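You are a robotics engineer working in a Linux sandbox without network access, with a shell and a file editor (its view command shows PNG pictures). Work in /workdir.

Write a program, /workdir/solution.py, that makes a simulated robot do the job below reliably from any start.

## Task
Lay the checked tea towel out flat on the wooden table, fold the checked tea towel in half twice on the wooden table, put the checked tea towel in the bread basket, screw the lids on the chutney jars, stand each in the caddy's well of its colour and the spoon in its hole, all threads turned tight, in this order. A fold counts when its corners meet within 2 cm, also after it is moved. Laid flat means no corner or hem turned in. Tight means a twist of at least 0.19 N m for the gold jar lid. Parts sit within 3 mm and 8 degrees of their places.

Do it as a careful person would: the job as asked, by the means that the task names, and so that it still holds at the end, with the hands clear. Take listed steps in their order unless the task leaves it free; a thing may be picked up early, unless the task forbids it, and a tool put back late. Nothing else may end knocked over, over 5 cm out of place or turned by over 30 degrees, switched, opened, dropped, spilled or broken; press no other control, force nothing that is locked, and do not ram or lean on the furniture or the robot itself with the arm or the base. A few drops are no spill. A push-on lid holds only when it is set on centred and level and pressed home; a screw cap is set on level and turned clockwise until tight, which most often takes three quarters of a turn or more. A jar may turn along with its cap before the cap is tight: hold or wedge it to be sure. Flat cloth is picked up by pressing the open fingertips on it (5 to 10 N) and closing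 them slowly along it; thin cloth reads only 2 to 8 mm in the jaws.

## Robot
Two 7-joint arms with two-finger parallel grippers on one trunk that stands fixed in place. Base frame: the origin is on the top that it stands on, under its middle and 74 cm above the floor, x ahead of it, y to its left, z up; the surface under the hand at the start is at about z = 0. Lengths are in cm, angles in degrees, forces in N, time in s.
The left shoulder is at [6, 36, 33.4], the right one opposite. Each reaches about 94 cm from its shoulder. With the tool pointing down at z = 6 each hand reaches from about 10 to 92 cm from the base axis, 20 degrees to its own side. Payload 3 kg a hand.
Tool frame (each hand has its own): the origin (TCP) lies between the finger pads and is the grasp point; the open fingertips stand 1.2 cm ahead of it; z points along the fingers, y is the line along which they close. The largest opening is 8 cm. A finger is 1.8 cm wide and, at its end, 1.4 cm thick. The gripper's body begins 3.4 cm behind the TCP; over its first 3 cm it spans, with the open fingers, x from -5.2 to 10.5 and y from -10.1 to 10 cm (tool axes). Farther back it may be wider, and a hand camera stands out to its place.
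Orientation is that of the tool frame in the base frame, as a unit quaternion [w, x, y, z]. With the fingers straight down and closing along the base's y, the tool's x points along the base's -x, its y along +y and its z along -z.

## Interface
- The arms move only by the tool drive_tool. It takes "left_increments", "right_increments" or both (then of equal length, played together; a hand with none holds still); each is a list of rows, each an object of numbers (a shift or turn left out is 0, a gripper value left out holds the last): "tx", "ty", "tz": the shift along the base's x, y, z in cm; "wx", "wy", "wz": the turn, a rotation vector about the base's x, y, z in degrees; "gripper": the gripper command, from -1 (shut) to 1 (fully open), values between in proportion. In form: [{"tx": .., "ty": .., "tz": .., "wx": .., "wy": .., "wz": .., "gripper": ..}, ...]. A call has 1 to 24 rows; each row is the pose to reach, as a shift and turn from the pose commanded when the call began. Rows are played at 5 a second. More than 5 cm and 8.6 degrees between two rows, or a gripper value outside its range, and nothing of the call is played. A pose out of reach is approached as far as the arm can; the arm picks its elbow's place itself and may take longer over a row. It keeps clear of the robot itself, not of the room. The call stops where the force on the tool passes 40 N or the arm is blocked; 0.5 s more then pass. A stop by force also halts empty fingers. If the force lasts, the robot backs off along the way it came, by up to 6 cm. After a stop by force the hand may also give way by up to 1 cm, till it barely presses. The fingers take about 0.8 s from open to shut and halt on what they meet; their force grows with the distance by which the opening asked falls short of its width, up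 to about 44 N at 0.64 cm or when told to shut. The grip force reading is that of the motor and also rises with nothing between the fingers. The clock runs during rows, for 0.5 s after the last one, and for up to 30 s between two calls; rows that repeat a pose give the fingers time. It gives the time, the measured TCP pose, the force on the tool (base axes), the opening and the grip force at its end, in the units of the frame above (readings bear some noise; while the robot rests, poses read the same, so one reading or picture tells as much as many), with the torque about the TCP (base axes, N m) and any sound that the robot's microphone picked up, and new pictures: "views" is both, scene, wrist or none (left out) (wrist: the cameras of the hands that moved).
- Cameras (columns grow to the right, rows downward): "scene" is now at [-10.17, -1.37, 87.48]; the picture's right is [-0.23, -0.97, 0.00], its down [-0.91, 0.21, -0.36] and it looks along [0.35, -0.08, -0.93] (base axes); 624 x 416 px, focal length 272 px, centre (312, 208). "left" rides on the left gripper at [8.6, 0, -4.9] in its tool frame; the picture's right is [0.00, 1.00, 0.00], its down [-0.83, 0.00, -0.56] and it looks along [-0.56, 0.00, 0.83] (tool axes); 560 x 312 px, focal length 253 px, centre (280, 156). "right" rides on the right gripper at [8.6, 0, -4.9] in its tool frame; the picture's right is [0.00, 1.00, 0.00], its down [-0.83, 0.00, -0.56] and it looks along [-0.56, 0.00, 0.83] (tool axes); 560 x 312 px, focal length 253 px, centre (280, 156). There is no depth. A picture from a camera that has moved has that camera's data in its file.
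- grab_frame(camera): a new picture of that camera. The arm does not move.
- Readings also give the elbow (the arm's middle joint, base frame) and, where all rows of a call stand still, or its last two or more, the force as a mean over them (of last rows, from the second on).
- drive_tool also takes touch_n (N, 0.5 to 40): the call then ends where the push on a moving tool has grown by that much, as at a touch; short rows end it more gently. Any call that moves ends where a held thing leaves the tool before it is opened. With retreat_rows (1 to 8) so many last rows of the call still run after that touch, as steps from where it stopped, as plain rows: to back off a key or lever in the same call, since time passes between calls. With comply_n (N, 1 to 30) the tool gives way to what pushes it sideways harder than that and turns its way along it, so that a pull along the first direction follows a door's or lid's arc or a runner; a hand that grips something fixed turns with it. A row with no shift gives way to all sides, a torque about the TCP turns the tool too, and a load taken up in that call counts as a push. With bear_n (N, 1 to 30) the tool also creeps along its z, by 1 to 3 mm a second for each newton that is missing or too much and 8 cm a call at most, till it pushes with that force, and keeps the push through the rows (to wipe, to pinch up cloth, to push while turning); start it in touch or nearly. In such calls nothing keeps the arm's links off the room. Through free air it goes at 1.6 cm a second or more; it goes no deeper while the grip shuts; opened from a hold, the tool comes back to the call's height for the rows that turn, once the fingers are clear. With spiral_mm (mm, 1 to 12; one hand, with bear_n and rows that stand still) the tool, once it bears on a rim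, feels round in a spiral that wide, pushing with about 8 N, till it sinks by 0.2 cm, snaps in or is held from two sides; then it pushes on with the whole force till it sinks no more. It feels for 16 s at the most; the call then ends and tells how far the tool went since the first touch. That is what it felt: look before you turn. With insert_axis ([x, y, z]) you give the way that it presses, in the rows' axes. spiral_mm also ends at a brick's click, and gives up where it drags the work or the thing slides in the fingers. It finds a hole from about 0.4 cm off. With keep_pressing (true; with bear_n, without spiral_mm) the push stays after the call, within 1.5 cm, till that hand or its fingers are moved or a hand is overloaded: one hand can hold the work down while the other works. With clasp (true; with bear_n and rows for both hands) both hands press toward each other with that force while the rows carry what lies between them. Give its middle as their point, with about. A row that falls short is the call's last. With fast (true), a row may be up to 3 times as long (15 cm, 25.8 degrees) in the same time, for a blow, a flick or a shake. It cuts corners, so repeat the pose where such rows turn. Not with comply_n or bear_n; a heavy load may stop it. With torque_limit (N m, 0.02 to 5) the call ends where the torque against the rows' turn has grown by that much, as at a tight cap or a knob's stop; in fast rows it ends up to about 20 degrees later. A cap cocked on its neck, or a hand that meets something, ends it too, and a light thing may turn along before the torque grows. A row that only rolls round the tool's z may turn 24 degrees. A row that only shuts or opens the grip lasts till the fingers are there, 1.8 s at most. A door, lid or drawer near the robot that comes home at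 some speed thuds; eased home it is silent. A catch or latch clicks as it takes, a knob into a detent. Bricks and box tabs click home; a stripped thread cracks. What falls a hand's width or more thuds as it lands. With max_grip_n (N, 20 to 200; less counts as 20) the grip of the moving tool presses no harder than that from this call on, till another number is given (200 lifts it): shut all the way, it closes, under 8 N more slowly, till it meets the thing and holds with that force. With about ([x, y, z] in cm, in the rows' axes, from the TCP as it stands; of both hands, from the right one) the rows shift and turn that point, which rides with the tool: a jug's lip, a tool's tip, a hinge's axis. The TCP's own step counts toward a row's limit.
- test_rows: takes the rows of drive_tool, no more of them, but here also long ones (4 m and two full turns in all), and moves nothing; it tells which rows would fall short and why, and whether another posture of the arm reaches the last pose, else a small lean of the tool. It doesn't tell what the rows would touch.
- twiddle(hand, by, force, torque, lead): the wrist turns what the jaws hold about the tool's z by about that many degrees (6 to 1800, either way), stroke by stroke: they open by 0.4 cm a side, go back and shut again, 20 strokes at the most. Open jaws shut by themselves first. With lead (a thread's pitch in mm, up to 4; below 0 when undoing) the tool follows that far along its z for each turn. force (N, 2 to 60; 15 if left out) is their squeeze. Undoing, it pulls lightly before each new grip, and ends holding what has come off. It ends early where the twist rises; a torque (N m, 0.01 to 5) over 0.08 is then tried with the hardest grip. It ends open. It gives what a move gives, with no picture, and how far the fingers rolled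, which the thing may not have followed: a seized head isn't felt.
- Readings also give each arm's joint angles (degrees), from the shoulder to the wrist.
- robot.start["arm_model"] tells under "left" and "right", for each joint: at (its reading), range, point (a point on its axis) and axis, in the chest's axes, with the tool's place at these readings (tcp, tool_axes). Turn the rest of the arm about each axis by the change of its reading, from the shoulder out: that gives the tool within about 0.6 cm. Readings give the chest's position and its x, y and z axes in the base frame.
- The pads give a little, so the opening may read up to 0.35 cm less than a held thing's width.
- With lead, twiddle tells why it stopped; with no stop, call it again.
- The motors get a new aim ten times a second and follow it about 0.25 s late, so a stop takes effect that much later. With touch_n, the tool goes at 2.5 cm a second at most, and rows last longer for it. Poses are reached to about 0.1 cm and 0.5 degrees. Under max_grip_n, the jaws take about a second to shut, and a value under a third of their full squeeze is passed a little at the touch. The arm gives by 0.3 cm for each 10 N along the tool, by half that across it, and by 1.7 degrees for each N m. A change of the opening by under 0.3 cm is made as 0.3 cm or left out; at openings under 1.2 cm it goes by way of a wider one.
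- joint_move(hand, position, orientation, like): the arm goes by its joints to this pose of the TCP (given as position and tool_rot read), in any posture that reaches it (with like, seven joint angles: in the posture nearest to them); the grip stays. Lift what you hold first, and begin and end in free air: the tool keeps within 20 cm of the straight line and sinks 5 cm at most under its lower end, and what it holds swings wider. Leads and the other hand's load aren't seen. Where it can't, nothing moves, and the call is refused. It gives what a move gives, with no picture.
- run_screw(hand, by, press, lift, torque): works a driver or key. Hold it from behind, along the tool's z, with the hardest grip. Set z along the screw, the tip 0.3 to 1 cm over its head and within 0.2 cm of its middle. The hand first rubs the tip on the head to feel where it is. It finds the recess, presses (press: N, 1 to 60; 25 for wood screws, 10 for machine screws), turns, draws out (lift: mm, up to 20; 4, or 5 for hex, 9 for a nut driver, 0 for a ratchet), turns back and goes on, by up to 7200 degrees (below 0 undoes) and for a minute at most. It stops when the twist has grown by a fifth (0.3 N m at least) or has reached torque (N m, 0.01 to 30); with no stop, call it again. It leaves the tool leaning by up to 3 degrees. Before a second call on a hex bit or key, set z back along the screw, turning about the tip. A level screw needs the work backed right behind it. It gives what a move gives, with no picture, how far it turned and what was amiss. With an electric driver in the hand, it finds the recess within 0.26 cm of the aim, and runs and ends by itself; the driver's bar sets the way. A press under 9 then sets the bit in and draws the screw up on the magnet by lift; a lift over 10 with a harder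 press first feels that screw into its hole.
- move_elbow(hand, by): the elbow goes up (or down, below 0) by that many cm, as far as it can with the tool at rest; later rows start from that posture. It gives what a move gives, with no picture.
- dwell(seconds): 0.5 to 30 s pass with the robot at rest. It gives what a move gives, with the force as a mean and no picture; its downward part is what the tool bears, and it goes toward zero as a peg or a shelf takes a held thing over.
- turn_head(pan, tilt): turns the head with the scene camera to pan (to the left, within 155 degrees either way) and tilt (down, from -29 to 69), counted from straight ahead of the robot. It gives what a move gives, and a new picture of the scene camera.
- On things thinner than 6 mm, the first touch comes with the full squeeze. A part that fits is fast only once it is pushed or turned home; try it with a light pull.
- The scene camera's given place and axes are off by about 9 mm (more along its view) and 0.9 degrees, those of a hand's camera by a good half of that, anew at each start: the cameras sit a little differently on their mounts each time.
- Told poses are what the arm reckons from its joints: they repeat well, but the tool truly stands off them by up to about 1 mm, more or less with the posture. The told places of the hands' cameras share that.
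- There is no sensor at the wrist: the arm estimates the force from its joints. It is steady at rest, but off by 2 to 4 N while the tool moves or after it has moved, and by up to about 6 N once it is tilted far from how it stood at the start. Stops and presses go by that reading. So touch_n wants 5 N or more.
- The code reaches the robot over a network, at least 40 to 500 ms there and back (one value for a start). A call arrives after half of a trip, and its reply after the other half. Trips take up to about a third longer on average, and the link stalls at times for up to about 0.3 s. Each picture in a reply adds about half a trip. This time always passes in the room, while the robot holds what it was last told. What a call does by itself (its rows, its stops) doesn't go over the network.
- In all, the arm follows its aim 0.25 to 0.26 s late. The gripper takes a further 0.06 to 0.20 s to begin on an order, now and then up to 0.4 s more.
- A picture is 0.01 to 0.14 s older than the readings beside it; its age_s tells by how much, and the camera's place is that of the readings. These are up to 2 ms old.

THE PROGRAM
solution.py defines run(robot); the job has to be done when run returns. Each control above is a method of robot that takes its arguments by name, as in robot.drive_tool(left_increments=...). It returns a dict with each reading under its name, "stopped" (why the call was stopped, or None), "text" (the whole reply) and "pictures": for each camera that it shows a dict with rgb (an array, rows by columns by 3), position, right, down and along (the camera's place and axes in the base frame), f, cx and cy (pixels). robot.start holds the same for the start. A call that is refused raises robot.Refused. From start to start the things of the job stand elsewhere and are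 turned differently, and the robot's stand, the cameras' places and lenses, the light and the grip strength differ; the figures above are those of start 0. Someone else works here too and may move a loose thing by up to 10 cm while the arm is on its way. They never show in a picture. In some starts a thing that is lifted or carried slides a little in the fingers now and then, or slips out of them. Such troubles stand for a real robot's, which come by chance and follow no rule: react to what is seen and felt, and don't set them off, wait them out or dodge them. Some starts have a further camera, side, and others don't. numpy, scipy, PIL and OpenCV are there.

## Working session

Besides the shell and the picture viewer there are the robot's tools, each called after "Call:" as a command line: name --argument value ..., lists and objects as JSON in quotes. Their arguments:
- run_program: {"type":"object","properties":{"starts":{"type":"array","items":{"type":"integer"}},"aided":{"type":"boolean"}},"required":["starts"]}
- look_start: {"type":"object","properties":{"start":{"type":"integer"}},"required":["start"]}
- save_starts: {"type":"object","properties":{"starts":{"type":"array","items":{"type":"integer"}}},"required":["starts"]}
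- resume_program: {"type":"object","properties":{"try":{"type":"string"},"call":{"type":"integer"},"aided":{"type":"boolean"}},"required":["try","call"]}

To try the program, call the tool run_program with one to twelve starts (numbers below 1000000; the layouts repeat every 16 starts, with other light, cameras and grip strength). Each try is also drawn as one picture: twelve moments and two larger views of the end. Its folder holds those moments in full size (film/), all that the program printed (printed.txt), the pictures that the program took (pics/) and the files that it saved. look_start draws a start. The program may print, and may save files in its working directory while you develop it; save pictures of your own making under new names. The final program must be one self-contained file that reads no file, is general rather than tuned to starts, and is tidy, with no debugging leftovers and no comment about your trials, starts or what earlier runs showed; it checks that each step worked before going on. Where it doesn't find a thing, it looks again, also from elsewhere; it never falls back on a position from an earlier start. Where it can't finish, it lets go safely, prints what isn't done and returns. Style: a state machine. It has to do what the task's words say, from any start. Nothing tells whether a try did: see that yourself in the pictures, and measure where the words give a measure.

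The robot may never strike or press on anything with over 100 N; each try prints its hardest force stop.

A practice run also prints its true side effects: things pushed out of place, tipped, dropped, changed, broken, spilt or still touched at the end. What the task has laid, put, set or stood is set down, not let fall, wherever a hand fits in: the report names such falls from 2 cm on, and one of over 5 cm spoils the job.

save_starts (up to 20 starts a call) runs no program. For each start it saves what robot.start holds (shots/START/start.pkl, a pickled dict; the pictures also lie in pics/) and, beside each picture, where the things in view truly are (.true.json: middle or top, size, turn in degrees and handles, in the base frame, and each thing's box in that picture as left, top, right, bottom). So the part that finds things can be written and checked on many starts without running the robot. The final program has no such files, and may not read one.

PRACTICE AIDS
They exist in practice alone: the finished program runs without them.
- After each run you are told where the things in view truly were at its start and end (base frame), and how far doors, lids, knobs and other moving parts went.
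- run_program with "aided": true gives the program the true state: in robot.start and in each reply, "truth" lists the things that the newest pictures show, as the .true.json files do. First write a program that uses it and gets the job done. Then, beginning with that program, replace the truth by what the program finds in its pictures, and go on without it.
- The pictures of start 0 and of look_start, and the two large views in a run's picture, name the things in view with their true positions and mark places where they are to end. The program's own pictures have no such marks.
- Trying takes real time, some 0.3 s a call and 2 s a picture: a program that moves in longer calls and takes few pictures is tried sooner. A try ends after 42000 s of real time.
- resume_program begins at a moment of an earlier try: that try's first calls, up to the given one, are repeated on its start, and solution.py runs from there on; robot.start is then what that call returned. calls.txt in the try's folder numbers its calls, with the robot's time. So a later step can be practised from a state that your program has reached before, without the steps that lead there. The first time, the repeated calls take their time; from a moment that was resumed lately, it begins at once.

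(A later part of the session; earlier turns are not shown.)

```bash
cd /workdir; cat src/d_towel.py; cat dev/full.py dev/r5.py; cat dev/k2.py | head -80
```

```text
# ---------------------------------------------------------------- finding the towel

LENGTH, WIDTH, CHECK = 39.6, 31.5, 1.98
FINGER_ROW = 228  # a hand camera sees its own fingers below this row


class Corner:
    """A point of the towel's outline, the heading from it into the cloth, and how like a true corner it looks."""

    def __init__(self, xy, inward, likeness):
        self.xy, self.inward, self.likeness = xy, inward, likeness


class Rectangle:
    """A rectangle on the table; `ahead` is the direction of its sides that lies nearest to x."""

    def __init__(self, centre, yaw, depth, breadth):
        self.centre, self.yaw, self.depth, self.breadth = centre, yaw, depth, breadth
        self.ahead, self.left = toward(yaw), toward(yaw + 90)

    def point(self, ahead, left):
        return self.centre + np.multiply.outer(ahead, self.ahead) + np.multiply.outer(left, self.left)

    def corners(self):
        return self.point(self.depth / 2 * vec(-1, -1, 1, 1), self.breadth / 2 * vec(-1, 1, 1, -1))


def checks(along, across):
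    """The redness of the weave at these distances from the outer edges of a red check."""
    first, second = (np.clip(0.5 + 1.5 * np.sin(np.pi * d / CHECK), 0, 1) for d in (along, across))
    return 0.25 * (first + second) + 0.5 * first * second


def woodiness(red, yellow):
    """A measure of colour that is lower for both the white and the red of the cloth than for the wood next to it."""
    return yellow - 0.6 * np.maximum(red - yellow - 0.15, 0)


def correlation(a, b):
    a, b = (x - x.mean(axis=-1, keepdims=True) for x in (a, b))
    return (a * b).sum(axis=-1) / np.sqrt((a * a).sum(axis=-1) * (b * b).sum(axis=-1) + 1e-9)


class Towel:
    """The towel as one picture shows it, mapped onto the level z. Its red checks tell it from other things."""

    def __init__(self, view, near, reach=32.0, z=0.15, last_row=FINGER_ROW):
        grid = self.grid = Grid(near - reach, near + reach, 0.14)
        colours = view.sample(grid.xy, z)
        seen = np.isfinite(colours[..., 0]) & (view.project(with_height(grid.xy, z))[..., 1] < last_row)
        red, yellow = (np.where(seen, tint, 0).astype(np.float32)
                       for tint in view.tint(cv2.GaussianBlur(np.nan_to_num(colours), (0, 0), 1.0)))
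        self.redness = red
        spots = cv2.morphologyEx(((red > 0.12) & (red - yellow > 0.3)).astype(np.uint8), cv2.MORPH_OPEN, grid.disc(0.3))
        labels, count = ndimage.label(cv2.dilate(spots, grid.disc(2.2)))
        numbers = [ndimage.label(spots * (labels == label))[1] for label in range(1, count + 1)]
        self.found = max(numbers, default=0) >= 3
        if not self.found:
            return
        mask = self.cloth_around(spots * (labels == 1 + np.argmax(numbers)), red, yellow, seen)
        contour = max(cv2.findContours(mask, cv2.RETR_EXTERNAL, cv2.CHAIN_APPROX_NONE)[0], key=cv2.contourArea)
        self.mask = cv2.drawContours(np.zeros_like(mask), [contour], 0, 1, cv2.FILLED)
        self.soft_mask = cv2.GaussianBlur(self.mask.astype(np.float32), (0, 0), 1.0)
        self.outline = grid.low + grid.cell * contour[:, 0]
        self.centre = grid.xy[self.mask > 0].mean(axis=0)
        self.area = self.mask.sum() * grid.cell ** 2
        self.in_sight = cv2.erode(seen.astype(np.uint8), grid.disc(0.7), borderValue=0)
        self.rim = self.outline[self.in_sight[contour[:, 0, 1], contour[:, 0, 0]] > 0]
        self.whole = len(self.rim) == len(self.outline)

    def cloth_around(self, spots, red, yellow, seen):
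        """Tells cloth from the wood next to it, even where that shines."""
        grid = self.grid
        distance = ndimage.distance_transform_edt(spots == 0) * grid.cell
        core = cv2.morphologyEx(spots, cv2.MORPH_CLOSE, grid.disc(2.4)) > 0
        shade = woodiness(red, yellow)
        cloth = grid.mean_where(shade, core & (cv2.dilate(spots, grid.disc(0.3)) == 0), 2.0)
        shade = np.minimum(shade - cloth, 0.3)
        wood = grid.mean_over(cv2.dilate(grid.mean_over(shade * seen, 0.4), grid.disc(1.5)), 0.8)
        for _ in range(3):
            mask = seen & (((shade < wood / 2) & (distance < 3.4)) | (core & (shade < 0.09)))
            mask = cv2.morphologyEx(mask.astype(np.uint8), cv2.MORPH_OPEN, grid.disc(0.15))
            bare = seen & (ndimage.binary_fill_holes(cv2.dilate(mask, grid.disc(0.3))) == 0) & (shade > 0.02)
            wood = grid.mean_where(shade, bare, 0.6)
        filled = ndimage.binary_fill_holes(mask).astype(np.uint8)
        return filled & cv2.dilate(cv2.morphologyEx(filled, cv2.MORPH_OPEN, grid.disc(0.9)), grid.disc(0.45))

    def corners(self, least=0.72):
        """The true corners that lie flat and free, the clearest first."""
        cover = self.grid.at(self.grid.mean_over(self.mask, 2.0), self.outline)
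        peaks = (cover == ndimage.minimum_filter1d(cover, 31, mode="wrap")) & (cover > 0.15) & (cover < 0.4)
        peaks &= self.grid.at(self.in_sight, self.outline) > 0.9
        fitted = sorted((self.fit_corner(xy) for xy in self.outline[peaks]), key=lambda corner: -corner.likeness)
        return [corner for i, corner in enumerate(fitted)
                if corner.likeness > least and all(norm(corner.xy - other.xy) > 2 for other in fitted[:i])]

    def inward_at(self, xy, radius):
        close = (self.mask > 0) & (np.linalg.norm(self.grid.xy - xy, axis=2) < radius)
        return heading(self.grid.xy[close].mean(axis=0) - xy)

    def fit_corner(self, guess):
        """Fits two square edges to the outline here and compares the cloth between them with the weave."""
        steps = np.arange(0.3, 4.6, 0.3)
        rim = np.concatenate([np.c_[steps, 0 * steps + gap] for gap in (0.2, 0.45, -0.2, -0.45)])
        rim, side = np.r_[rim, rim[:, ::-1]], np.tile(np.sign(rim[:, 1]), 2)
        shifts, inward = np.arange(-0.75, 0.76, 0.15), self.inward_at(guess, 3.5)
        places = guess + np.array(list(itertools.product(shifts, shifts)))
        best = (-1.0,)
        for angle in inward + np.arange(-12, 12.1, 2):
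            edges = np.array([toward(angle - 45), toward(angle + 45)])
            fits = (2 * self.grid.at(self.soft_mask, places[:, None] + rim @ edges) - 1) @ side / len(side)
            best = max(best, (fits.max(), angle, places[fits.argmax()], edges), key=lambda trial: trial[0])
        fit, angle, xy, edges = best
        patch = np.array(list(itertools.product(steps, steps)))
        weaves = np.array([checks(*(patch + CHECK * vec(*phase)).T) for phase in itertools.product((0, 1), (0, 1))])
        return Corner(xy, angle, min(fit, correlation(weaves, self.grid.at(self.redness, xy + patch @ edges)).max()))

    def tip(self, direction):
        """The end of the towel in this direction: a true corner if one lies there, else its farthest point."""
        reach = self.outline @ direction
        corners = [corner for corner in self.corners(0.6) if corner.xy @ direction > reach.max() - 2.5]
        xy = self.outline[reach.argmax()]
        return corners[0] if corners else Corner(xy, self.inward_at(xy, 7.0), 0.0)

    def skew(self, corner):
        """By how much a corner's edges are turned from the weave that shows in the towel's middle."""
        close = np.linalg.norm(self.grid.xy - self.centre, axis=2) < 6.0
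        waves = np.exp(1j * np.pi / CHECK * self.grid.xy[close] @ np.array([toward(angle) for angle in range(180)]).T)
        strength = np.abs((self.redness[close] - self.redness[close].mean()) @ waves)
        return abs(nearest_turn(corner.inward - 45 - np.argmax(strength[:90] + strength[90:]), 0, 90))

    def long_side(self, corner):
        """1 if a corner's long edge is its left one, -1 if it is its right one, and 0 where that does not show."""
        left, right = (((self.outline - corner.xy) @ toward(corner.inward + turn)).max() for turn in (45, -45))
        return int(np.sign(left - right)) if max(left, right) > WIDTH + 0.5 else 0

    def rectangle(self):
        """The rectangle along the outline's four sides, and how far the outline strays from it."""
        centre, _, angle = cv2.minAreaRect(self.outline.astype(np.float32))
        centre, yaw = np.array(centre), nearest_turn(angle, 0.0, 90.0)
        for _ in range(3):
            local = (self.outline - centre) @ np.array([toward(yaw), toward(yaw + 90)]).T
            sides = np.c_[local, -local]
            nearest = (sides - sides.max(axis=0)).argmax(axis=1)
            offsets = np.array([np.median(sides[nearest == i, i]) for i in range(4)])
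            across, gaps = (sides[np.arange(len(sides)), (nearest + k) % 4] for k in (1, 0))
            gaps = gaps - offsets[nearest]
            centre = centre + (offsets[:2] - offsets[2:]) / 2 @ np.array([toward(yaw), toward(yaw + 90)])
            yaw -= math.degrees(np.clip(gaps, -0.5, 0.5) @ across / (across @ across))
        box = Rectangle(centre, yaw, *(offsets[:2] + offsets[2:] + self.grid.cell))
        missing = max(np.linalg.norm(self.outline - corner, axis=1).min() for corner in box.corners())
        return box, max(np.abs(gaps).max(), missing - 0.3)

    def evenness(self, box):
        """How well the worst patch of the rectangle shows one regular weave that runs along its sides."""
        steps = np.arange(-2.8, 2.9, 0.4)
        patch = np.array(list(itertools.product(steps, steps)))
        phases = np.arange(0, 2 * CHECK, CHECK / 6)
        weaves = np.array([checks(*(patch + phase).T) for phase in itertools.product(phases, phases)])
        spans = [np.linspace(3.4 - size / 2, size / 2 - 3.4, round(size / 3.5)) for size in (box.depth, box.breadth)]
        return min(correlation(weaves, self.grid.at(self.redness, box.point(*(patch + middle).T))).max()
                   for middle in itertools.product(*spans))


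def fit_end(outline, end, way, breadth):
    """Fits the end of a strip about this broad to points of its outline; returns its middle and the way toward it."""
    expected = breadth
    for _ in range(12):
        along, across = ((outline - end) @ np.array([way, left_of(way)]).T).T
        beside, side = np.abs(across) - breadth / 2, np.sign(across)
        front = along > beside
        gaps = np.where(front, along, beside)
        used = (along > -9) & (np.abs(gaps) < 4) & (np.hypot(along, beside) > 2)
        if min((used & front).sum(), (used & ~front).sum()) < 15:
            raise Setback("the edge to fold onto is not to be seen")
        slopes = np.c_[front, ~front * side, ~front / 2, np.where(front, -across, side * along)]
        weights = used / np.sqrt(np.maximum(np.abs(gaps), 0.15))
        ahead, left, wider, turn = np.linalg.lstsq(np.r_[slopes * weights[:, None], [(0, 0, 2, 0)]],
                                                   np.r_[gaps * weights, 2 * (expected - breadth)], rcond=None)[0]
        end, way, breadth = end + ahead * way + left * left_of(way), toward(heading(way) + math.degrees(turn)), breadth + wider
    return end, way
_run, _wt = run, work_through
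def hook(cls, name, after=None):
    f = getattr(cls, name)
    def g(self, *a, **k):
        if name == 'survey' and time.time() - _T0 > LIMIT[0] * 60 and self.stage == CRUMPLED or time.time() - _T0 > LIMIT[1] * 60: raise SystemExit
        if name == 'take_spoon' and not LIMIT[2]: raise SystemExit
        log(name, getattr(self, 'colour', ''), self.worker.reading['time_s'], 'call', NCALL[0])
        try: r = f(self, *a, **k)
        except Setback as e: log('SETBACK', e); raise
        if after: after(self)
        return r
    g.__name__ = name; setattr(cls, name, g)
def after(cls, name, fn):
    f = getattr(cls, name)
    def g(self, *a, **k):
        r = f(self, *a, **k); fn(self, r, *a); return r
    g.__name__ = name; setattr(cls, name, g)
def hooks():
    instrument(None, None)
    for n in 'survey hang_from_corner stretch_diagonal spread_from_edge spread_from_side lay_flat smooth bring_back fold_once turn_strip open_flap fold_again take_corners hand_over recover fetch'.split():
        if hasattr(TowelWork, n): hook(TowelWork, n)
    hook(TowelWork, 'put_in_basket'); hook(TowelWork, 'check_basket', lambda T: log('   BASKET', T.basket.centre, T.basket.yaw, tw(), spreadc()))
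    for n in 'take_spoon cap_jar screw_lid reseat_lid stand_jar stand_spoon check_result recover'.split(): hook(JarWork, n)
    after(Worker, 'scoop', lambda w, r, pins, *a: (log('   scoop', *['%s %s w%.2f' % (h[0], pins[h][:2], w.width(h)) for h in pins]), [w.view(h) for h in pins if VIEWS and len(pins) == 1]))
    _wo, _pg = TowelWork.wipe_open, Worker.play_grips
    def wo(T, fold, flap):
        w = T.worker
        def pg(w, *a):
            r = _pg(w, *a)
            if 'out of reach' in w.reading['text']: log('   SHORT', w.reading['text'].split('\n')[-1][:150])
            if TRUTH and VIEWS: [w.view(h) for h in HANDS]; rel(fold, 'step')
            return r
        if TRUTH: w.call('grab_frame', camera='scene'); rel(fold, 'low flap %.2f' % flap)
        Worker.play_grips = pg
        try: _wo(T, fold, flap)
        finally: Worker.play_grips = _pg
        if TRUTH: w.call('grab_frame', camera='scene'); rel(fold, 'wiped')
        LAST[:] = [fold]
    TowelWork.wipe_open = wo
    after(TowelWork, 'fold_once', lambda T, r: (T.worker.call('grab_frame', camera='scene'), rel(LAST[0], 'pressed')) if TRUTH else 0)
    after(TowelWork, 'hand_over', lambda T, r: offs(T.worker, 'given', 'right') if TRUTH else 0)
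    after(Worker, 'release', lambda w, r, h, *a: offs(w, 'free', 'right') if TRUTH and a == (3.0, 8.0) else 0)
    after(TowelWork, 'far_edge', lambda T, r, g, *a: log('   far_edge', g, r[0] - g, '%.1f' % heading(r[1])))
    after(Worker, 'press_down', lambda w, r, t, o: log('   press', *['%s F%.1f dz%.2f r%.2f' % (h[0], w.force(h)[2], w.pose(h)[2] - t[h][2], w.pose(h)[5] - t[h][5]) for h in t]))
    after(Worker, 'shut_gently', lambda w, r, h, *a: offs(w, 'shut', h) if TRUTH else 0)
    after(TowelWork, 'let_go_outward', lambda T, r: offs(T.worker, 'let go', 'left') if TRUTH else 0)
    _g = Worker.grip
    def grip(self, h, o, **k):
        _g(self, h, o, **k)
        if o == 0: log('   grip', h, self.width(h))
    Worker.grip = grip
    _fb = find_basket
    def fb(view, near, reach):
        r = _fb(view, near, reach); t = [x for x in true('basket') if 'centre' in x]
        log('   basket', r and (r.centre, r.yaw), t and (t[0]['centre'][:2], t[0]['yaw'] + 90)); return r
    globals()['find_basket'] = fb
def rel(fold, tag):
    t = true('towel')
    if not t: return
    c = np.array(t[0]['own_corners']); E = np.array([fold.way, left_of(fold.way)]).T; q = (c[:, :2] - fold.origin) @ E
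    log('  ', tag, *['%d:(%.1f,%.1f|%.1f)' % (i, *q[i], c[i, 2]) for i in range(4)], spreadc() if abs(fold.way[1]) > .7 else '')
LAST = []
VIEWS = False
LIMIT = (35, 80, True)
def work_through(work, state, *a):
    if isinstance(work, TowelWork):
        w = work.worker; log('MOUNTS', [l.mount.tolist() for l in w.lenses.values()]); log('WOOD', [l.wood.tolist() for l in w.lenses.values()]); log('POSTS', np.array(w.posts).tolist())
    return _wt(work, state, *a)
def run(robot):
    hooks()
    import traceback, sys; sys.stdout = _LOG
    try: _run(robot)
    except SystemExit: pass
    except Exception: log(traceback.format_exc()); builtins.print('CRASH', file=sys.__stdout__)
    finally:
        log('end call', NCALL[0], round(time.time() - _T0)); pickle.dump(TRUTH.get('all'), open('truth.pkl', 'wb'))
def run(robot):
    hooks(); globals()['instrument'] = lambda *a: None
    w, J, T, spec = restore(robot)
    try: exec(' '.join(spec) or '_wt(T, T.survey, T.survey, 8)')
    except Setback as e: log("SETBACK", e)
    log('end call', NCALL[0])
def until(T, name, state='survey', n=12):
    state = getattr(T, state)
    for _ in range(n):
        if state is None or state.__name__ == name: return
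        if state.__name__ == 'hang_from_corner': break
        state = state()
    raise Setback('did not get to ' + name)
def spy(w, xy=(38, 22), z=24, yaw=50, lean=30):
    w.travel('right', [view_pose(vec(*xy), z, yaw, lean)], over=22)
def stepwise(w, cam='right'):
    def carry(self, step=3.0, **paths):
        if list(paths) == ['left'] and np.ndim(paths['left']) == 2:
            for p in paths['left']: _carry(self, step, left=p); self.view(cam)
        else: _carry(self, step, **paths)
    Worker.carry = carry
_carry = Worker.carry
def normal(): Worker.carry = _carry
def seen(T): T.find_towel(); log('   misfit %.2f' % T.misfit(T.stage), 'call', NCALL[0])
def sweep(T, pts, yaw=-52, lean=0, opening=0, roll=0, step=1.0):
    w = T.worker
    path = [pose(p[:2], p[2] + FINGERTIP, yaw, lean, roll) for p in pts]
    w.travel('left', at_height(path[0], 8), over=12, opening=opening)
    for p in path:
        w.move(left=p, step=step); w.view('right'); log('   ', tw())
    w.lift('left', 12)
def sweep2(T, pts, lean=0, turn=38, watch=True, step=1.0):
    """pts: (way along the sweep from its start, tip height)"""
    w = T.worker; towel = T.find_towel(); box = T.box = towel.rectangle()[0]; far = box.corners()[2]
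    path = [pose(far - 19 * box.ahead + 0.5 * box.left + s * toward(box.yaw - 42.5), FINGERTIP + up, box.yaw + turn, lean) for s, up in pts]
    w.travel('left', at_height(path[0], 8), over=12, opening=0)
    if watch:
        spy(w, (40, 27), 11, 50, 35)
        for p in path: w.move(left=p, step=step); w.view('right')
        w.park('right')
    else: w.move(left=path, step=step)
    w.lift('left', 12); seen(T)
def presscrease(T, ins=0.7, sides=(2.0, -2.0)):
    w = T.worker; towel = T.find_towel(); box = T.box = towel.rectangle()[0]
    spy(w, (46, 22), 9, 80, 40); w.view('right')
    for side in sides:
        p = pose(box.point(ins - box.depth / 2, side), FINGERTIP + .45, box.yaw)
        w.travel('left', at_height(p, 6), over=6 if side != sides[0] else 12, opening=8); w.press_down({'left': p}, 8.0); w.view('right'); w.lift('left', 6); w.view('right'); log('   ', tw())
    w.move(right=shifted(w.pose('right'), (0, -15), 10))
```

```bash
cd /workdir; cat src/h_jars.py
```

```text
# ---------------------------------------------------------------- the jars and the spoon

BENCH = vec(22, 10)  # about the middle between the tray and the caddy
LID_OPENING = 6.5
THREAD_DEPTH = 0.23  # a lid sinks at least this far as it runs down its thread
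SPOON_GRIP_HEIGHT, SPOON_LEAN = 8.3, -40.0
SPOON_WAITS = pose((58, 40), 12, 0, SPOON_LEAN)
OPEN, CAPPED, TIGHT, STOOD = "open", "capped", "tight", "stood"


class JarWork:
    """States for the jars and the spoon. Each one returns the state that follows.

    The spoon stands too close to the jars for a hand to work on them, so the left hand takes it
    first and holds it aside while the right hand closes the jars and stands them in the caddy.
    """

    def __init__(self, worker):
        self.worker = worker
        self.caddy = None
        self.jars = {}  # colour: middle
        self.stage = dict.fromkeys(COLOURS, OPEN)
        self.lids = []  # (middle, level of the top) of the loose lids
        self.loose_height = {}  # colour: the hand's height while it bore on the lid before the first turn
        self.holder = None
        self.spoon_tip = None  # where the held spoon's tip is from the TCP, ahead and to the left
        self.spoon_yaw = self.spoon_turn = 0.0  # the hand's yaw as it took the spoon, and how far that was from square
        self.spoon_stood = False
        self.colour = COLOURS[0]  # the jar that is being worked on
        self.taken_at = None  # the pose at which the right hand took what it holds

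    def undone(self):
        steps = [f"screwing the lid on the {c} jar" for c in COLOURS if self.stage[c] in (OPEN, CAPPED)]
        steps += [f"standing the {c} jar in its well" for c in COLOURS if self.stage[c] != STOOD]
        return steps + ([] if self.spoon_stood else ["standing the spoon in its hole"])

    # ---- looking

    def search(self, hand, find, what, first=None):
        """Looks down from one place after another until `find` sees what it is after."""
        places = [(BENCH + vec(*shift), 36) for shift in ((0, 0), (6, -9), (7, 7), (-4, -5), (18, 0))]
        for xy, height in ([first] if first else []) + places:
            try:
                found = find(self.worker.look_down(hand, xy, height, -26.0))
            except Setback:
                continue
            if found is not None:
                return found
        raise Setback(f"{what} is not to be seen")

    def calibrate_cameras(self):
        """Learns how each hand's camera sits, from views of the caddy at several turns and heights."""
        worker = self.worker
        worker.move(left=[pose((45, 10), 32, -20), PARKED["left"]], right=PARKED["right"])
        for hand, side in (("right", 1), ("left", -1)):
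            worker.lenses[hand].mount = np.zeros(6)
            self.caddy = Caddy(*self.search(hand, lambda view: find_empty_wells(view, BENCH, 25), "the caddy"))
            sightings = []
            for yaw, ahead, height, lean in ((140, 0, 23, -22), (105, 5, 34, -30), (90, -3, 23, -24),
                                             (40, -9, 24, -12), (10, 4, 34, -32), (-25, 0, 23, -30)):
                goal = view_pose(self.caddy.centre + ahead * toward(side * yaw), height, side * yaw, lean)
                path = worker.route(hand, goal, 16.0)
                if path is not None:
                    worker.move(**{hand: path})
                    view = worker.view(hand)
                    wells = find_empty_wells(view, self.caddy.centre, 12)
                    sightings += [] if wells is None else [(view, np.array(wells))]
            if len(sightings) < 3 or calibrate(worker.lenses[hand], sightings) > 0.25:
                raise Setback(f"the {hand} camera's views of the caddy don't agree")
            worker.park(hand)

    def take_stock(self, view):
        """Notes where the caddy, the jars and the loose lids are; None unless this view shows them all."""
        lids = find_lids(view, BENCH, 30)
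        caddy = self.caddy_in(view, lids)
        if caddy is None:
            return None
        jars = {c: caddy.wells[c] if self.stage[c] == STOOD else find_open_jar(view, c, BENCH, 30, caddy)
                for c in COLOURS}
        high = [xy for xy, level in lids if level > 5 and all(j is None or norm(xy - j) > 2 for j in jars.values())]
        covered = [c for c in COLOURS if jars[c] is None]
        if len(high) < len(covered) or any(c not in self.jars for c in covered):
            return None
        choice = min(itertools.permutations(high, len(covered)),
                     key=lambda spots: sum(norm(xy - self.jars[c]) ** 0.5 for c, xy in zip(covered, spots)))
        jars.update(zip(covered, choice))
        loose = [(xy, level) for xy, level in lids if all(norm(xy - jar) > 2 for jar in jars.values())]
        stage = {c: CAPPED if c in covered and self.stage[c] == OPEN else self.stage[c] for c in COLOURS}
        stage.update({c: OPEN for c in COLOURS if c not in covered and stage[c] != STOOD})
        if not loose and OPEN in stage.values():
            return None
        self.caddy, self.jars, self.lids, self.stage = caddy, jars, loose, stage
        return True

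    def caddy_in(self, view, lids):
        """The caddy, from its empty wells and from the lids of the jars that stand in it."""
        if STOOD not in self.stage.values():
            wells = find_empty_wells(view, self.caddy.centre, 16)
            return wells and Caddy(*wells)
        top = WELL_FLOOR + CLOSED_JAR_HEIGHT
        tops = [view.ground(view.project(with_height(xy, level)), top) for xy, level in lids if level > 5]
        options = [tops if self.stage[c] == STOOD else
                   [find_well(view, xy) for xy in find_discs(view, c, WELL_FLOOR, 2.1, self.caddy.wells[c], 14)]
                   for c in COLOURS]
        caddies = [Caddy(green, red) for green, red in itertools.product(*options)
                   if green is not None and red is not None and abs(norm(red - green) - 2 * WELL_OFFSET) < 0.5]
        caddies = [caddy for caddy in caddies if caddy.along @ self.caddy.along > 0.5]
        return min(caddies, key=lambda caddy: norm(caddy.centre - self.caddy.centre), default=None)

    def find_caddy(self, hand):
        near = (self.caddy.centre, 24)
        self.caddy = self.search(hand, lambda v: self.caddy_in(v, find_lids(v, BENCH, 30)), "the caddy", near)

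    def find_jar(self, over):
        """Measures where the jar in hand stands, from straight above it."""
        near = self.jars[self.colour]
        view = self.worker.look_down("right", near, 21, over=over)
        if self.stage[self.colour] == OPEN:
            jar = find_open_jar(view, self.colour, near, 2.0, self.caddy)
        else:
            jar = find_lid(view, near, TRAY_FLOOR + CLOSED_JAR_HEIGHT)
        if jar is None:
            raise Setback(f"the {self.colour} jar is no longer where it was")
        self.jars[self.colour] = jar
        return jar

    def posts(self, but):
        """What stands on the table, as upright posts, leaving out the thing at `but`."""
        posts = [(*xy, LID_RADIUS, 6.3) for xy in self.jars.values()] + [(*xy, LID_RADIUS, z) for xy, z in self.lids]
        posts = [post for post in posts if norm(post[:2] - but) > 1.5]
        if norm(self.holder - but) > 1.5:
            posts.append((*self.holder, 1.2, HOLDER_TOP))
        if norm(self.caddy.centre - but) > 6.5:
            posts += [(*(self.caddy.centre + d * self.caddy.along), 4.4, CADDY_TOP) for d in (-4, 0, 4)]
        return posts

    # ---- states

    def choose_step(self):
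        if self.spoon_stood:
            return self.check_result
        if self.spoon_tip is None:
            return self.take_spoon
        if not self.worker.holds("left", 0.4, 1.2):
            self.spoon_tip = None
            raise Setback("the spoon has slipped from the hand")
        if all(stage == STOOD for stage in self.stage.values()):
            return self.stand_spoon
        self.worker.raise_elbows(*HANDS)
        self.search("right", self.take_stock, "a jar, a lid or the caddy")
        for stage, state, order in ((CAPPED, self.screw_lid, COLOURS), (OPEN, self.cap_jar, COLOURS),
                                    (TIGHT, self.stand_jar, COLOURS[::-1])):
            for self.colour in order:
                if self.stage[self.colour] == stage:
                    return state
        return self.choose_step

    def take_spoon(self):
        worker = self.worker
        worker.park("right")
        self.search("left", self.take_stock, "a jar, a lid or the caddy")
        self.holder = self.search("left", lambda view: find_spoon(view, BENCH, 22), "the spoon")
        square = nearest_turn(heading(self.jars["green"] - self.jars["red"]) - 90, -90, 180)
        yaws = sorted(range(-130, -45, 3), key=lambda yaw: abs(yaw - square) / 100 - min(1.0, clearance(
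            pose(self.holder, SPOON_GRIP_HEIGHT, yaw, SPOON_LEAN), 3, self.posts(self.holder))))
        over = SPOON_TOP + 4
        looks = [view_pose(self.holder + 6.5 * toward(yaw), 26, yaw, SPOON_LEAN) for yaw in yaws]
        yaw = worker.travel("left", looks, over, opening=3.0)[3]
        foot = find_spoon(worker.view("left"), self.holder, 2.5)
        if foot is None:
            raise Setback("the spoon is no longer where it was")

        grasp = pose(foot, SPOON_GRIP_HEIGHT, yaw, SPOON_LEAN)
        worker.move(left=[at_height(backed_off(grasp, 5), over), backed_off(grasp, 5)])
        if not worker.move(left=grasp, step=1.5, touch_n=8):
            worker.move(left=backed_off(grasp, 5))
            raise Setback("something is in the way to the spoon")
        worker.grip("left", 0, max_grip_n=30)
        if not worker.holds("left", 0.4, 1.2):
            worker.grip("left", 3.0)
            worker.move(left=backed_off(grasp, 5))
            raise Setback("the fingers missed the spoon")
        grasp = worker.pose("left")
        self.holder, self.spoon_tip, self.spoon_yaw, self.spoon_turn = foot, np.zeros(2), yaw, yaw - square
        worker.move(left=shifted(grasp, z=3), step=1.0)
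        worker.move(left=[shifted(grasp, z=7), view_pose(foot, grasp[2] + 16.3, yaw, SPOON_LEAN)], step=2.5)
        socket = find_hole(worker.view("left"), foot, HOLDER_TOP)
        offset = (foot if socket is None else socket) - grasp[:2]
        self.spoon_tip = vec(offset @ toward(yaw), offset @ toward(yaw + 90))
        worker.move(left=[pose((40, 22), 16, yaw, SPOON_LEAN), SPOON_WAITS], step=3.0)
        return self.choose_step

    def take_lid(self, lid, top):
        """Takes a lid by its rim with the right hand, at a turn and lean that keep clear of its neighbours."""
        worker, posts, z = self.worker, self.posts(lid), top + 0.1
        middle = mid_yaw("right", lid)
        grasps = [pose(lid, z, yaw, lean) for yaw in np.arange(middle - 130, middle + 101, 10) for lean in (0, 12, 20)]
        grasps.sort(key=lambda g: abs(g[3] - 110) / 300 + g[4] / 100 - min(0.8, clearance(g, LID_OPENING, posts)))
        worker.travel("right", HUB["right"], over=12, opening=LID_OPENING)
        grasp = next((g for g in grasps[:40] if worker.reaches("right", [at_height(g, z + 9), g])), None)
        if grasp is None:
            raise Setback("the lid is out of reach")
        worker.move(right=at_height(grasp, z + 9))
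        lid = find_lid(worker.view("right"), lid, top, reach=1.2)
        if lid is None:
            raise Setback("the lid is no longer where it was")
        worker.move(right=pose(lid, z + 5, *grasp[3:]))
        if worker.feel_down("right", z - 0.5, step=1.0) > z + 0.75:
            raise Setback("the fingers did not get down beside the lid")
        worker.move(right=shifted(worker.pose("right"), z=0.1))
        self.close_on("lid")
        worker.lift("right", z + 8, step=2.0)

    def close_on(self, what):
        self.worker.grip("right", 0, max_grip_n=200)
        if not self.worker.holds("right", 4.9, 5.7):
            raise Setback(f"the fingers missed the {what}")
        self.taken_at = self.worker.pose("right")

    def let_go(self, z):
        self.worker.grip("right", LID_OPENING + 0.3)
        self.taken_at = None
        self.worker.lift("right", z)

    def cap_jar(self):
        worker = self.worker
        lid, top = min(self.lids, key=lambda found: norm(found[0] - self.jars[self.colour]))
        self.take_lid(lid, top)
        lean, rest = self.taken_at[4], self.taken_at[2] - top + TRAY_FLOOR + JAR_HEIGHT + 0.7
        jar = self.find_jar(over=11)
        worker.travel("right", [pose(jar, rest + 1.8, yaw, lean) for yaw in (90, 50, 130)], over=10)
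        if worker.feel_down("right", rest - 1.0, step=0.3) > rest + 0.2:  # it stands on the neck's rim
            worker.play({"right": [{"tz": 0.0}] * 2}, bear_n=10, spiral_mm=4, insert_axis=[0.0, 0.0, -1.0])
        if not rest - 0.9 < worker.pose("right")[2] < rest + 1.4:
            raise Setback("the lid did not come to rest on the jar")
        self.let_go(11)
        self.stage[self.colour] = CAPPED
        self.loose_height.pop(self.colour, None)
        return self.screw_lid

    def press_on_lid(self, jar):
        """Sets the open fingertips on the lid and bears on it; returns the hand's height."""
        worker, lowest = self.worker, CLOSED_JAR_HEIGHT + FINGERTIP
        starts = [pose(jar, lowest + 2.4, mid_yaw("right", jar) + turn) for turn in (135, 100, 60)]
        worker.travel("right", starts, over=lowest + 2.4, opening=3.6)
        if not lowest - 0.4 < worker.feel_down("right", lowest - 0.5, step=0.4) < lowest + 1.9:
            raise Setback("the fingertips did not meet the lid")
        worker.play({"right": [{"tz": 0.0}] * 6}, bear_n=30)
        return worker.pose("right")[2]

    def turn_lid(self, jar, angle):
        """Turns the lid while the press keeps the jar from turning along, then eases off."""
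        worker, sign = self.worker, math.copysign(1, angle)
        worker.play({"right": [{"wz": sign * 10.0 * i} for i in range(1, 5)]}, bear_n=30)
        drift, count = jar - worker.pose("right")[:2], math.ceil((abs(angle) - 40) / 13)
        rows = [{"wz": (angle - sign * 40) * i / count, "tx": drift[0] * min(1, i / 4), "ty": drift[1] * min(1, i / 4)}
                for i in range(1, count + 1)]
        worker.play({"right": rows}, bear_n=30)

    def ease_off(self):
        self.worker.play({"right": [{"tz": z} for z in (0.5, 1.0, 2.4)]})

    def screw_lid(self):
        """Runs the lid down its thread, then turns on under a firm press till the jar slips on its base."""
        jar = self.find_jar(over=11)
        loose = self.loose_height.setdefault(self.colour, self.press_on_lid(jar))
        for stroke, angle in enumerate((-235, -235, -235, -235)):
            self.turn_lid(jar, angle)
            self.ease_off()
            if loose - self.press_on_lid(jar) > THREAD_DEPTH and stroke > 0:
                self.turn_lid(jar, -60)
                self.worker.play({"right": [{"tz": -0.2, "wz": -6.0 * i} for i in range(-1, 9) if i]})
                self.ease_off()
                self.stage[self.colour] = TIGHT
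                return self.choose_step
        self.ease_off()
        return self.reseat_lid

    def reseat_lid(self):
        """Undoes a lid that would not run down, lifts it off and sets it on anew."""
        worker, jar = self.worker, self.find_jar(over=11)
        for _ in range(3):
            worker.travel("right", pose(jar, 9.3, mid_yaw("right", jar) - 110), over=9.3, opening=3.6)
            worker.feel_down("right", CLOSED_JAR_HEIGHT + FINGERTIP - 0.5, step=0.4)
            self.turn_lid(jar, 200)
            self.ease_off()
        self.lids = [(self.find_jar(over=11), TRAY_FLOOR + JAR_HEIGHT + 0.7)]
        self.stage[self.colour] = OPEN
        return self.cap_jar

    def stand_jar(self):
        worker = self.worker
        self.find_caddy("right")
        jar, well = self.find_jar(over=11), self.caddy.wells[self.colour]
        posts, z = self.posts(jar), TRAY_FLOOR + CLOSED_JAR_HEIGHT - 1.0
        across = nearest_turn(self.caddy.yaw + 90, 160, 180)
        yaws = sorted(np.arange(across - 180, across + 41, 10), key=lambda yaw: abs(yaw - across) / 300 - min(
            0.8, clearance(pose(jar, z, yaw), LID_OPENING, posts)))
        worker.travel("right", [pose(jar, z + 4, yaw) for yaw in yaws], over=z + 4, opening=LID_OPENING)
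        if worker.feel_down("right", z, step=1.0) > z + 0.4:
            raise Setback("the fingers did not get down beside the jar")
        self.close_on("jar")

        seated = self.taken_at[2] - TRAY_FLOOR + WELL_FLOOR
        path = self.way_to_well(jar, well, seated + 3.3, across)
        worker.lift("right", path[0][2], step=1.5)
        worker.move(right=path, step=2.5)
        for force in (6, 9, 13, 17):
            if worker.feel_down("right", seated - 0.7, step=0.35, force=force) < seated + 0.3:
                break
        if worker.pose("right")[2] > seated + 1.2:
            raise Setback("the jar did not slide into its well")
        worker.move(right=shifted(worker.pose("right"), z=0.1))
        self.let_go(12)
        view = worker.look_down("right", well, 21, over=12)
        if find_lid(view, well, WELL_FLOOR + CLOSED_JAR_HEIGHT, reach=1.0) is None:
            self.jars[self.colour] = well
            raise Setback("the jar does not stand in its well")
        self.stage[self.colour] = STOOD
        return self.choose_step

    def way_to_well(self, jar, well, z, across):
        """Poses that carry a jar low round the other jar, or else over it."""
        other = next(xy for colour, xy in self.jars.items() if colour != self.colour)
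        side = toward(self.caddy.yaw) * math.copysign(1, (jar - well) @ toward(self.caddy.yaw))
        for corners in ([well + 7 * side], [jar - 7 * side, well + 7 * side]):
            points = [jar] + corners + [well]
            line = np.concatenate([np.linspace(a, b, 20) for a, b in zip(points, points[1:])])
            if np.linalg.norm(line - other, axis=1).min() > 2 * LID_RADIUS + 1.0:
                break
        else:
            points, z = [jar, well], z + 3.6
        return [pose(jar, z, self.taken_at[3])] + [pose(xy, z, across) for xy in points[1:]]

    def stand_spoon(self):
        worker = self.worker
        worker.park("right")
        seated = SPOON_GRIP_HEIGHT - TRAY_FLOOR + WELL_FLOOR
        worker.travel("left", pose((38, 20), 17, -90, SPOON_LEAN), over=14, step=3.0)
        yaws = sorted(range(-150, -45, 3), key=lambda yaw: abs(yaw - self.caddy.yaw - self.spoon_turn))
        yaw = next((yaw for yaw in yaws if worker.reaches("left", [
            view_pose(self.caddy.hole, 25.5, yaw, SPOON_LEAN), pose(self.caddy.hole, seated, yaw, SPOON_LEAN)])), None)
        if yaw is None:
            raise Setback("the spoon's hole is out of reach")

        def hole_in(view):
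            caddy = self.caddy_in(view, find_lids(view, BENCH, 30))
            self.caddy = caddy or self.caddy
            return caddy and (caddy.hole, find_hole(view, caddy.hole, CADDY_TOP - 0.1))

        for height in (34, 25.5):
            worker.travel("left", view_pose(self.caddy.hole, height, yaw, SPOON_LEAN), over=16, step=3.0)
            found = hole_in(worker.view("left"))
        if found is None:
            raise Setback("the caddy is not to be seen")
        self.lower_spoon(found[0] if found[1] is None else (found[0] + found[1]) / 2, yaw, seated, CADDY_TOP - WELL_FLOOR)
        self.spoon_stood = True
        return self.check_result

    def lower_spoon(self, hole, yaw, seated, depth):
        """Feels the spoon's tip into a hole of this depth, lets go and draws the hand away."""
        worker = self.worker
        aim = hole - self.spoon_tip[0] * toward(yaw) - self.spoon_tip[1] * toward(yaw + 90)
        worker.move(left=pose(aim, seated + 8, yaw, SPOON_LEAN), step=2.5)
        highest = 0.0
        for shift in [np.zeros(2)] + [r * toward(yaw + a) for r in (0.3, 0.6) for a in (0, 180, 90, 270, 45, 225)]:
            worker.move(left=pose(aim + shift, max(highest, seated + depth + 0.8) + 0.7, yaw, SPOON_LEAN), step=2.0)
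            z = worker.feel_down("left", seated - 0.5, step=0.3)
            highest = max(highest, z)
            if z < max(seated + 1.0, highest - 1.2):
                break
            worker.lift("left", z + 1.0)
        else:
            worker.lift("left", 17)
            raise Setback("the spoon did not find its hole")
        worker.grip("left", 3.0)
        self.spoon_tip = None
        away = backed_off(worker.pose("left"), 4.5)
        worker.move(left=[away, at_height(away, SPOON_TOP + 4)], step=2.0)

    def check_result(self):
        self.find_caddy("left")
        view = self.worker.look_down("left", self.caddy.hole + 2.0 * toward(self.caddy.yaw), 28, over=17)
        self.spoon_stood = spoon_stands(view, self.caddy.hole)
        if not self.spoon_stood:
            raise Setback("the spoon does not stand in its hole")
        return None

    def recover(self):
        """Puts back what the right hand still holds, and gets it clear."""
        worker = self.worker
        if self.taken_at is not None and worker.holds("right", 4.5, 5.7):
            worker.travel("right", shifted(self.taken_at, z=2.5), over=self.taken_at[2] + 7, step=2.5)
            worker.feel_down("right", self.taken_at[2] - 1.0, step=0.4)
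        if worker.pose("right")[2] < 12:
            self.let_go(12)
        self.taken_at = None

    def put_spoon_back(self):
        """Frees the left hand if it still holds the spoon."""
        if self.spoon_tip is not None:
            self.worker.park("right")
            self.worker.lift("left", 17)
            self.lower_spoon(self.holder, self.spoon_yaw, SPOON_GRIP_HEIGHT, HOLDER_TOP - TRAY_FLOOR)


def backed_off(p, distance):
    """The pose that lies this far back along the fingers."""
    return np.r_[p[:3] - distance * rotation(p).apply([0, 0, 1]), p[3:]]
```

```bash
cd /workdir; cat src/c_parts.py; cat dev/dbg.py | head -70; cat dev/seq.py
```

```text
# ---------------------------------------------------------------- finding the jars, lids and caddy

COLOURS = ("green", "red")
LID_RADIUS, LID_HEIGHT = 2.7, 1.4
TRAY_FLOOR = 0.4
JAR_HEIGHT, CLOSED_JAR_HEIGHT = 5.2, 5.6
CHUTNEY_RADIUS, CHUTNEY_LEVEL = 2.15, 5.0
CADDY_TOP, WELL_FLOOR = 2.4, 0.6
WELL_RADIUS, WELL_OFFSET = 2.875, 3.73
HOLE_OFFSET = 2.92
HOLDER_TOP, SPOON_TOP = 2.6, 12.3


def colour_mask(view, rgb, colour):
    red, yellow = view.tint(rgb)
    with np.errstate(invalid="ignore"):
        if colour == "green":
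            return (red < -0.25) & (yellow - red > 0.25)
        if colour == "red":
            return (red > 0.1) & (red - yellow > 0.33)
        return (red > -0.25) & (red < 0.35) & (yellow > 0.24)


def find_discs(view, colour, z, radius, near, reach):
    """Rough middles of the round patches of one colour at the level z, the nearest first."""
    grid = Grid(near - reach - 2 * radius, near + reach + 2 * radius, 0.15)
    mask = colour_mask(view, view.sample(grid.xy, z), colour)
    filled = grid.mean_over(mask, radius)
    score = filled - 0.8 * grid.mean_over(mask, 1.5 * radius)
    peaks = (score == cv2.dilate(score, grid.disc(radius))) & (filled > 0.6) & (score > 0.15)
    discs = []
    for xy in sorted(grid.xy[peaks], key=lambda xy: norm(xy - near)):
        if norm(xy - near) <= reach and all(norm(xy - other) > radius for other in discs):
            discs.append(xy)
    return discs


def fit_circle(view, guess, radius, top, contrast, bottom=None, reach=0.6):
    """Fits the outline of an upright round thing; returns its middle, its radius and how well it fits.

    `contrast` turns colours into a value that rises from the thing outward. On the side toward the
    camera the outline of a solid thing is its lower edge, at `bottom`.
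    """
    step = 0.04
    angles = np.radians(np.arange(0, 360, 5))
    out = np.c_[np.cos(angles), np.sin(angles)]
    offsets = np.arange(-reach - 0.5, reach + 0.5, step)
    offsets = offsets[offsets > -radius]
    facing = (guess + radius * out - view.position[:2]) @ out.T
    levels = np.where(np.diag(facing) > 0, top, top if bottom is None else bottom)
    colours = view.sample(guess + (radius + offsets)[None, :, None] * out[:, None], levels[:, None])
    rise = np.nan_to_num(ndimage.gaussian_filter1d(contrast(colours), (1.6), axis=1, order=1))
    rise = ndimage.gaussian_filter1d(rise, 0.7, axis=0, mode="wrap")
    rise /= max(np.percentile(rise.max(axis=1), 60), 1e-6)

    design = np.c_[out, np.ones(len(out))]
    shifts = np.arange(-reach, reach + 0.01, 0.06)
    trials = np.array(list(itertools.product(shifts, shifts, radius * np.linspace(-0.06, 0.06, 7))))
    columns = np.clip(np.rint((trials @ design.T - offsets[0]) / step).astype(int), 0, len(offsets) - 1)
    fit = trials[np.clip(rise, -1, 1)[np.arange(len(out)), columns].sum(axis=1).argmax()]
    for _ in range(4):
        weights = np.clip(rise, 0, None) ** 2 * np.exp(-((offsets - (design @ fit)[:, None]) / 0.12) ** 2)
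        strength = np.clip(np.sqrt(weights.max(axis=1)), 0, 1)
        edges = weights @ offsets / np.maximum(weights.sum(axis=1), 1e-9)
        fit = np.linalg.lstsq(design * strength[:, None], edges * strength, rcond=None)[0]
    return guess + fit[:2], radius + fit[2], float(np.mean(strength > 0.35))


def blueness(rgb):
    return rgb[..., 2] / np.nanmean(rgb)


def not_gold(rgb):
    return (rgb[..., 2] + 8) / (rgb[..., 1] + 8)


def not_coloured(rgb):
    return rgb.min(axis=-1) - rgb.max(axis=-1)


class Caddy:
    """Where the caddy stands, from the middles of its two wells."""

    def __init__(self, green, red):
        self.centre = (green + red) / 2
        self.along = unit(red - green)
        self.yaw = heading(self.along) - 90
        self.wells = {"green": self.centre - WELL_OFFSET * self.along, "red": self.centre + WELL_OFFSET * self.along}
        self.hole = self.centre + HOLE_OFFSET * toward(self.yaw)


def find_well(view, floor):
    """The middle of the well whose coloured floor is seen at this place."""
    middle, _, fit = fit_circle(view, floor, WELL_RADIUS, CADDY_TOP, blueness, reach=0.7)
    return middle if fit > 0.5 else None


def find_empty_wells(view, near, reach):
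    """The middles of the green and the red well, told from the two jars by the dark hole beside them."""
    floors = [find_discs(view, colour, WELL_FLOOR, 2.1, near, reach + WELL_OFFSET) for colour in COLOURS]
    for pair in itertools.product(*floors):
        if abs(norm(pair[1] - pair[0]) - 2 * WELL_OFFSET) > 1.0:
            continue
        wells = [find_well(view, floor) for floor in pair]
        if all(well is not None for well in wells) and shows_hole(view, Caddy(*wells).hole):
            return wells
    return None


def shows_hole(view, xy):
    ring = np.array([[toward(angle) for angle in range(0, 360, 30)]])
    inner, outer = (view.sample(xy + r * ring, CADDY_TOP) for r in (0.2, 0.85))
    red, yellow = view.tint(np.median(outer, axis=1))
    return np.median(inner) < 0.7 * np.median(outer) and red[0] > -0.2 and yellow[0] < 0.1


def calibrate(lens, sightings):
    """Finds how a camera sits on its mount, from pictures of the two wells; returns the misfit left."""
    pixels = [view.project(with_height(wells, CADDY_TOP)) for view, wells in sightings]

    def misfit(unknowns):
        lens.mount = unknowns[:6]
        ends = unknowns[6:8] + WELL_OFFSET * np.outer([-1, 1], toward(unknowns[8]))
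        errors = [view.ground(seen, CADDY_TOP) - ends for (view, _), seen in zip(sightings, pixels)]
        return np.r_[np.ravel(errors) / 0.04, lens.mount / 0.5]

    first = Caddy(*sightings[0][1])
    errors = misfit(least_squares(misfit, np.r_[lens.mount, first.centre, first.yaw + 90], loss="soft_l1").x)
    return 0.04 * np.abs(errors[:-6]).max()


def fit_lid(view, guess, top):
    """The middle of a lid whose top lies at this level, or None."""
    middle, radius, fit = fit_circle(view, guess, LID_RADIUS, top, not_gold, top - LID_HEIGHT)
    return middle if fit > 0.6 and -0.07 < radius / LID_RADIUS - 1 < 0.12 else None


def find_lid(view, near, top, reach=2.0):
    middles = (fit_lid(view, guess, top) for guess in find_discs(view, "gold", top - 0.3, LID_RADIUS, near, reach))
    return next((middle for middle in middles if middle is not None), None)


def find_lids(view, near, reach):
    """All lids around a place, as (middle, level of the top); the level follows from how large they look."""
    lids = {}
    for level in (TRAY_FLOOR + LID_HEIGHT, CADDY_TOP + LID_HEIGHT, TRAY_FLOOR + CLOSED_JAR_HEIGHT):
        for guess in find_discs(view, "gold", level - 0.3, LID_RADIUS, near, reach):
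            middle, radius, fit = fit_circle(view, guess, LID_RADIUS, level, not_gold, level - LID_HEIGHT)
            misfit, pixel = abs(radius / LID_RADIUS - 1), view.project(with_height(middle, level))
            twin = next((key for key in lids if norm(pixel - key) < 12), tuple(pixel))
            if fit > 0.6 and misfit < lids.get(twin, (0.12,))[0]:
                lids[twin] = (misfit, middle, level)
    return [(middle, level) for _, middle, level in lids.values()]


def find_open_jar(view, colour, near, reach, caddy):
    """The middle of an open jar, from the chutney in its mouth, or None."""
    well = view.ground(view.project(with_height(caddy.wells[colour], WELL_FLOOR)), CHUTNEY_LEVEL)
    for guess in find_discs(view, colour, CHUTNEY_LEVEL, CHUTNEY_RADIUS, near, reach):
        middle, radius, fit = fit_circle(view, guess, CHUTNEY_RADIUS, CHUTNEY_LEVEL, not_coloured)
        if fit > 0.45 and 1.95 < radius < 2.4 and norm(middle - well) > 2.0:
            return middle
    return None


def tanness(view, xy, z):
    return np.clip((view.tint(view.sample(xy, z))[1] + 0.27) / 0.22, 0, 1)


def find_spoon(view, near, reach):
    """The foot of the spoon: a tan stem that rises out of the holder's grey ring. None if it isn't seen."""
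    grid = Grid(near - reach - 1, near + reach + 1, 0.08)
    tan = cv2.GaussianBlur(np.nan_to_num(tanness(view, grid.xy, HOLDER_TOP), nan=0.5), (0, 0), 1.0)
    away = grid.xy - view.position[:2]
    away /= np.linalg.norm(away, axis=2, keepdims=True) + 1e-6

    def around(radius, angles):
        turns = [np.array([toward(angle), left_of(toward(angle))]) for angle in angles]
        return np.array([grid.at(tan, grid.xy + radius * away @ turn) for turn in turns])

    ring = around(0.75, range(75, 286, 30))
    stem = np.concatenate([around(0.28, range(0, 360, 60)), around(0.8, [0])])
    score = stem.mean(axis=0) - ring.mean(axis=0) - 0.5 * ring.max(axis=0)
    score[np.linalg.norm(grid.xy - near, axis=2) > reach] = 0
    best = np.unravel_index(score.argmax(), score.shape)
    return grid.xy[best] if score[best] > 0.35 else None


def find_hole(view, near, top):
    """The middle of a narrow dark hole close to this place, or None."""
    middle, radius, fit = fit_circle(view, near, 0.47, top, blueness, reach=0.36)
    return middle if fit > 0.6 and 0.33 < radius < 0.7 else None


def spoon_stands(view, foot):
    """Tells whether a tan stem rises straight up from this place on the darker, greyer caddy."""
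    heights = np.linspace(CADDY_TOP + 1.0, SPOON_TOP - 3.0, 10)[None]
    stem = np.median(view.sample(np.tile(foot, (1, 10, 1)), heights)[0], axis=0)
    top = np.median(view.sample(foot + np.array([[toward(angle) for angle in range(0, 360, 30)]]), CADDY_TOP)[0], axis=0)
    return stem[0] > 1.25 * top[0] or (stem[0] > 0.8 * top[0] and view.tint(stem)[1] - view.tint(top)[1] > 0.1)


# ---- dev only
import builtins, time, json, pickle
_LOG = open('log.txt', 'a')
def log(*a): builtins.print(*a, file=_LOG, flush=True)
np.set_printoptions(precision=2, suppress=True, linewidth=200)
TRUTH = {}
_T0 = time.time()
_call = Arms.call
def _traced(self, name, **kw):
    out = _call(self, name, **kw)
    if out.get('truth'): TRUTH['now'] = out['truth']; TRUTH.setdefault('all', []).append((out.get('time_s'), out['truth']))
    if out.get('stopped') and 'as was asked' not in out['stopped']: log('  STOP', out['time_s'], out['stopped'][:140])
    return out
Arms.call = _traced
def true(name):
    return [t for t in TRUTH.get('now', []) if name in t['name']]
def st(a, h, tag):
    L = a.reading; log(tag, 't', L['time_s'], a.pose(h), 'F', L[h + '_ft_force'], 'Tz', L[h + '_torque'][2], 'w', L[h + '_width'], 'g', L[h + '_gripper_force'], 'j', [round(x) for x in L[h + '_joint angles']])
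def variant():
    f = '/workdir/dev/variant.txt'; k = int(open(f).read()); open(f, 'w').write(str(k + 1)); log('variant', k); return k
NCALL = [0]
def _count(robot_call):
    def f(self, *a, **k):
        NCALL[0] += 1; return robot_call(self, *a, **k)
    return f
Arms.call = _count(Arms.call); Arms.reaches = _count(Arms.reaches)
CADDIES = [[22.1, 2.3], [23.9, 1.7], [20.5, 4.9], [20.5, 2.7], [23.6, 2.9], [19.7, 2.0], [20.6, 4.2], [18.1, 4.0], [23.3, 1.8], [20.8, 2.0], [24.1, 3.7], [23.4, 5.2], [22.7, 3.1], [21.2, 2.3], [21.1, 2.8], [20.0, 4.3]]
def layout():
    c = next(t['centre'][:2] for _, T in TRUTH['all'] for t in T if 'caddy' in t['name'])
    return int(np.linalg.norm(np.array(CADDIES) - c, axis=1).argmin())
_reaches = Arms.reaches; NFAIL = {}
def reaches(self, hand, path):
    t = self.robot.test_rows; box = []
    class R:
        def test_rows(_, **k): box.append(t(**k)); return box[0]
    rb, self.robot = self.robot, R()
    try: r = _reaches(self, hand, path)
    finally: self.robot = rb
    key = self.reading['time_s']; NFAIL[key] = NFAIL.get(key, 0) + (not r)
    if not r and NFAIL[key] < 3: log('    noreach', hand[0], self.pose(hand).round(), '->', np.atleast_2d(path)[-1].round(), [round(x) for x in self.reading[hand + '_joint angles']], box[0][hand + ' hand would fall short'][:130])
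    return r
Arms.reaches = reaches
import sys,re,glob
ab=dict(survey='',hang_from_corner='H',stretch_diagonal='D',spread_from_edge='E',lay_flat='L',smooth='S',bring_back='B',fold_once='F1',fold_again='F2',turn_strip='TS',open_flap='O',take_corners='K',put_in_basket='P',recover='r',fetch='T',check_basket='C')
for d in sorted(glob.glob('/workdir/runs/%s_start*'%sys.argv[1])):
    out=[];last=None
    for l in open(d+'/log.txt'):
        w=l.split()
        if not w: continue
        if w[0] in ab and 'call' in l:
            if ab[w[0]]: out.append('%s%s%s'%('' if last is None else '(%s) '%last, ab[w[0]], '@'+w[-1] if ab[w[0]] in('L','F1','F2','P','E') else ''));last=None
        elif w[0]=='open': last=w[1][1:] if w[1][0]=='0' else w[1]
        elif w[0]=='SETBACK': out.append('!'+' '.join(w[1:])[-22:].replace(' ','_')+' ')
        elif w[0]=='STOP': out.append('!STOP ')
    print(d.split('_')[-1], ''.join(out), last)
```

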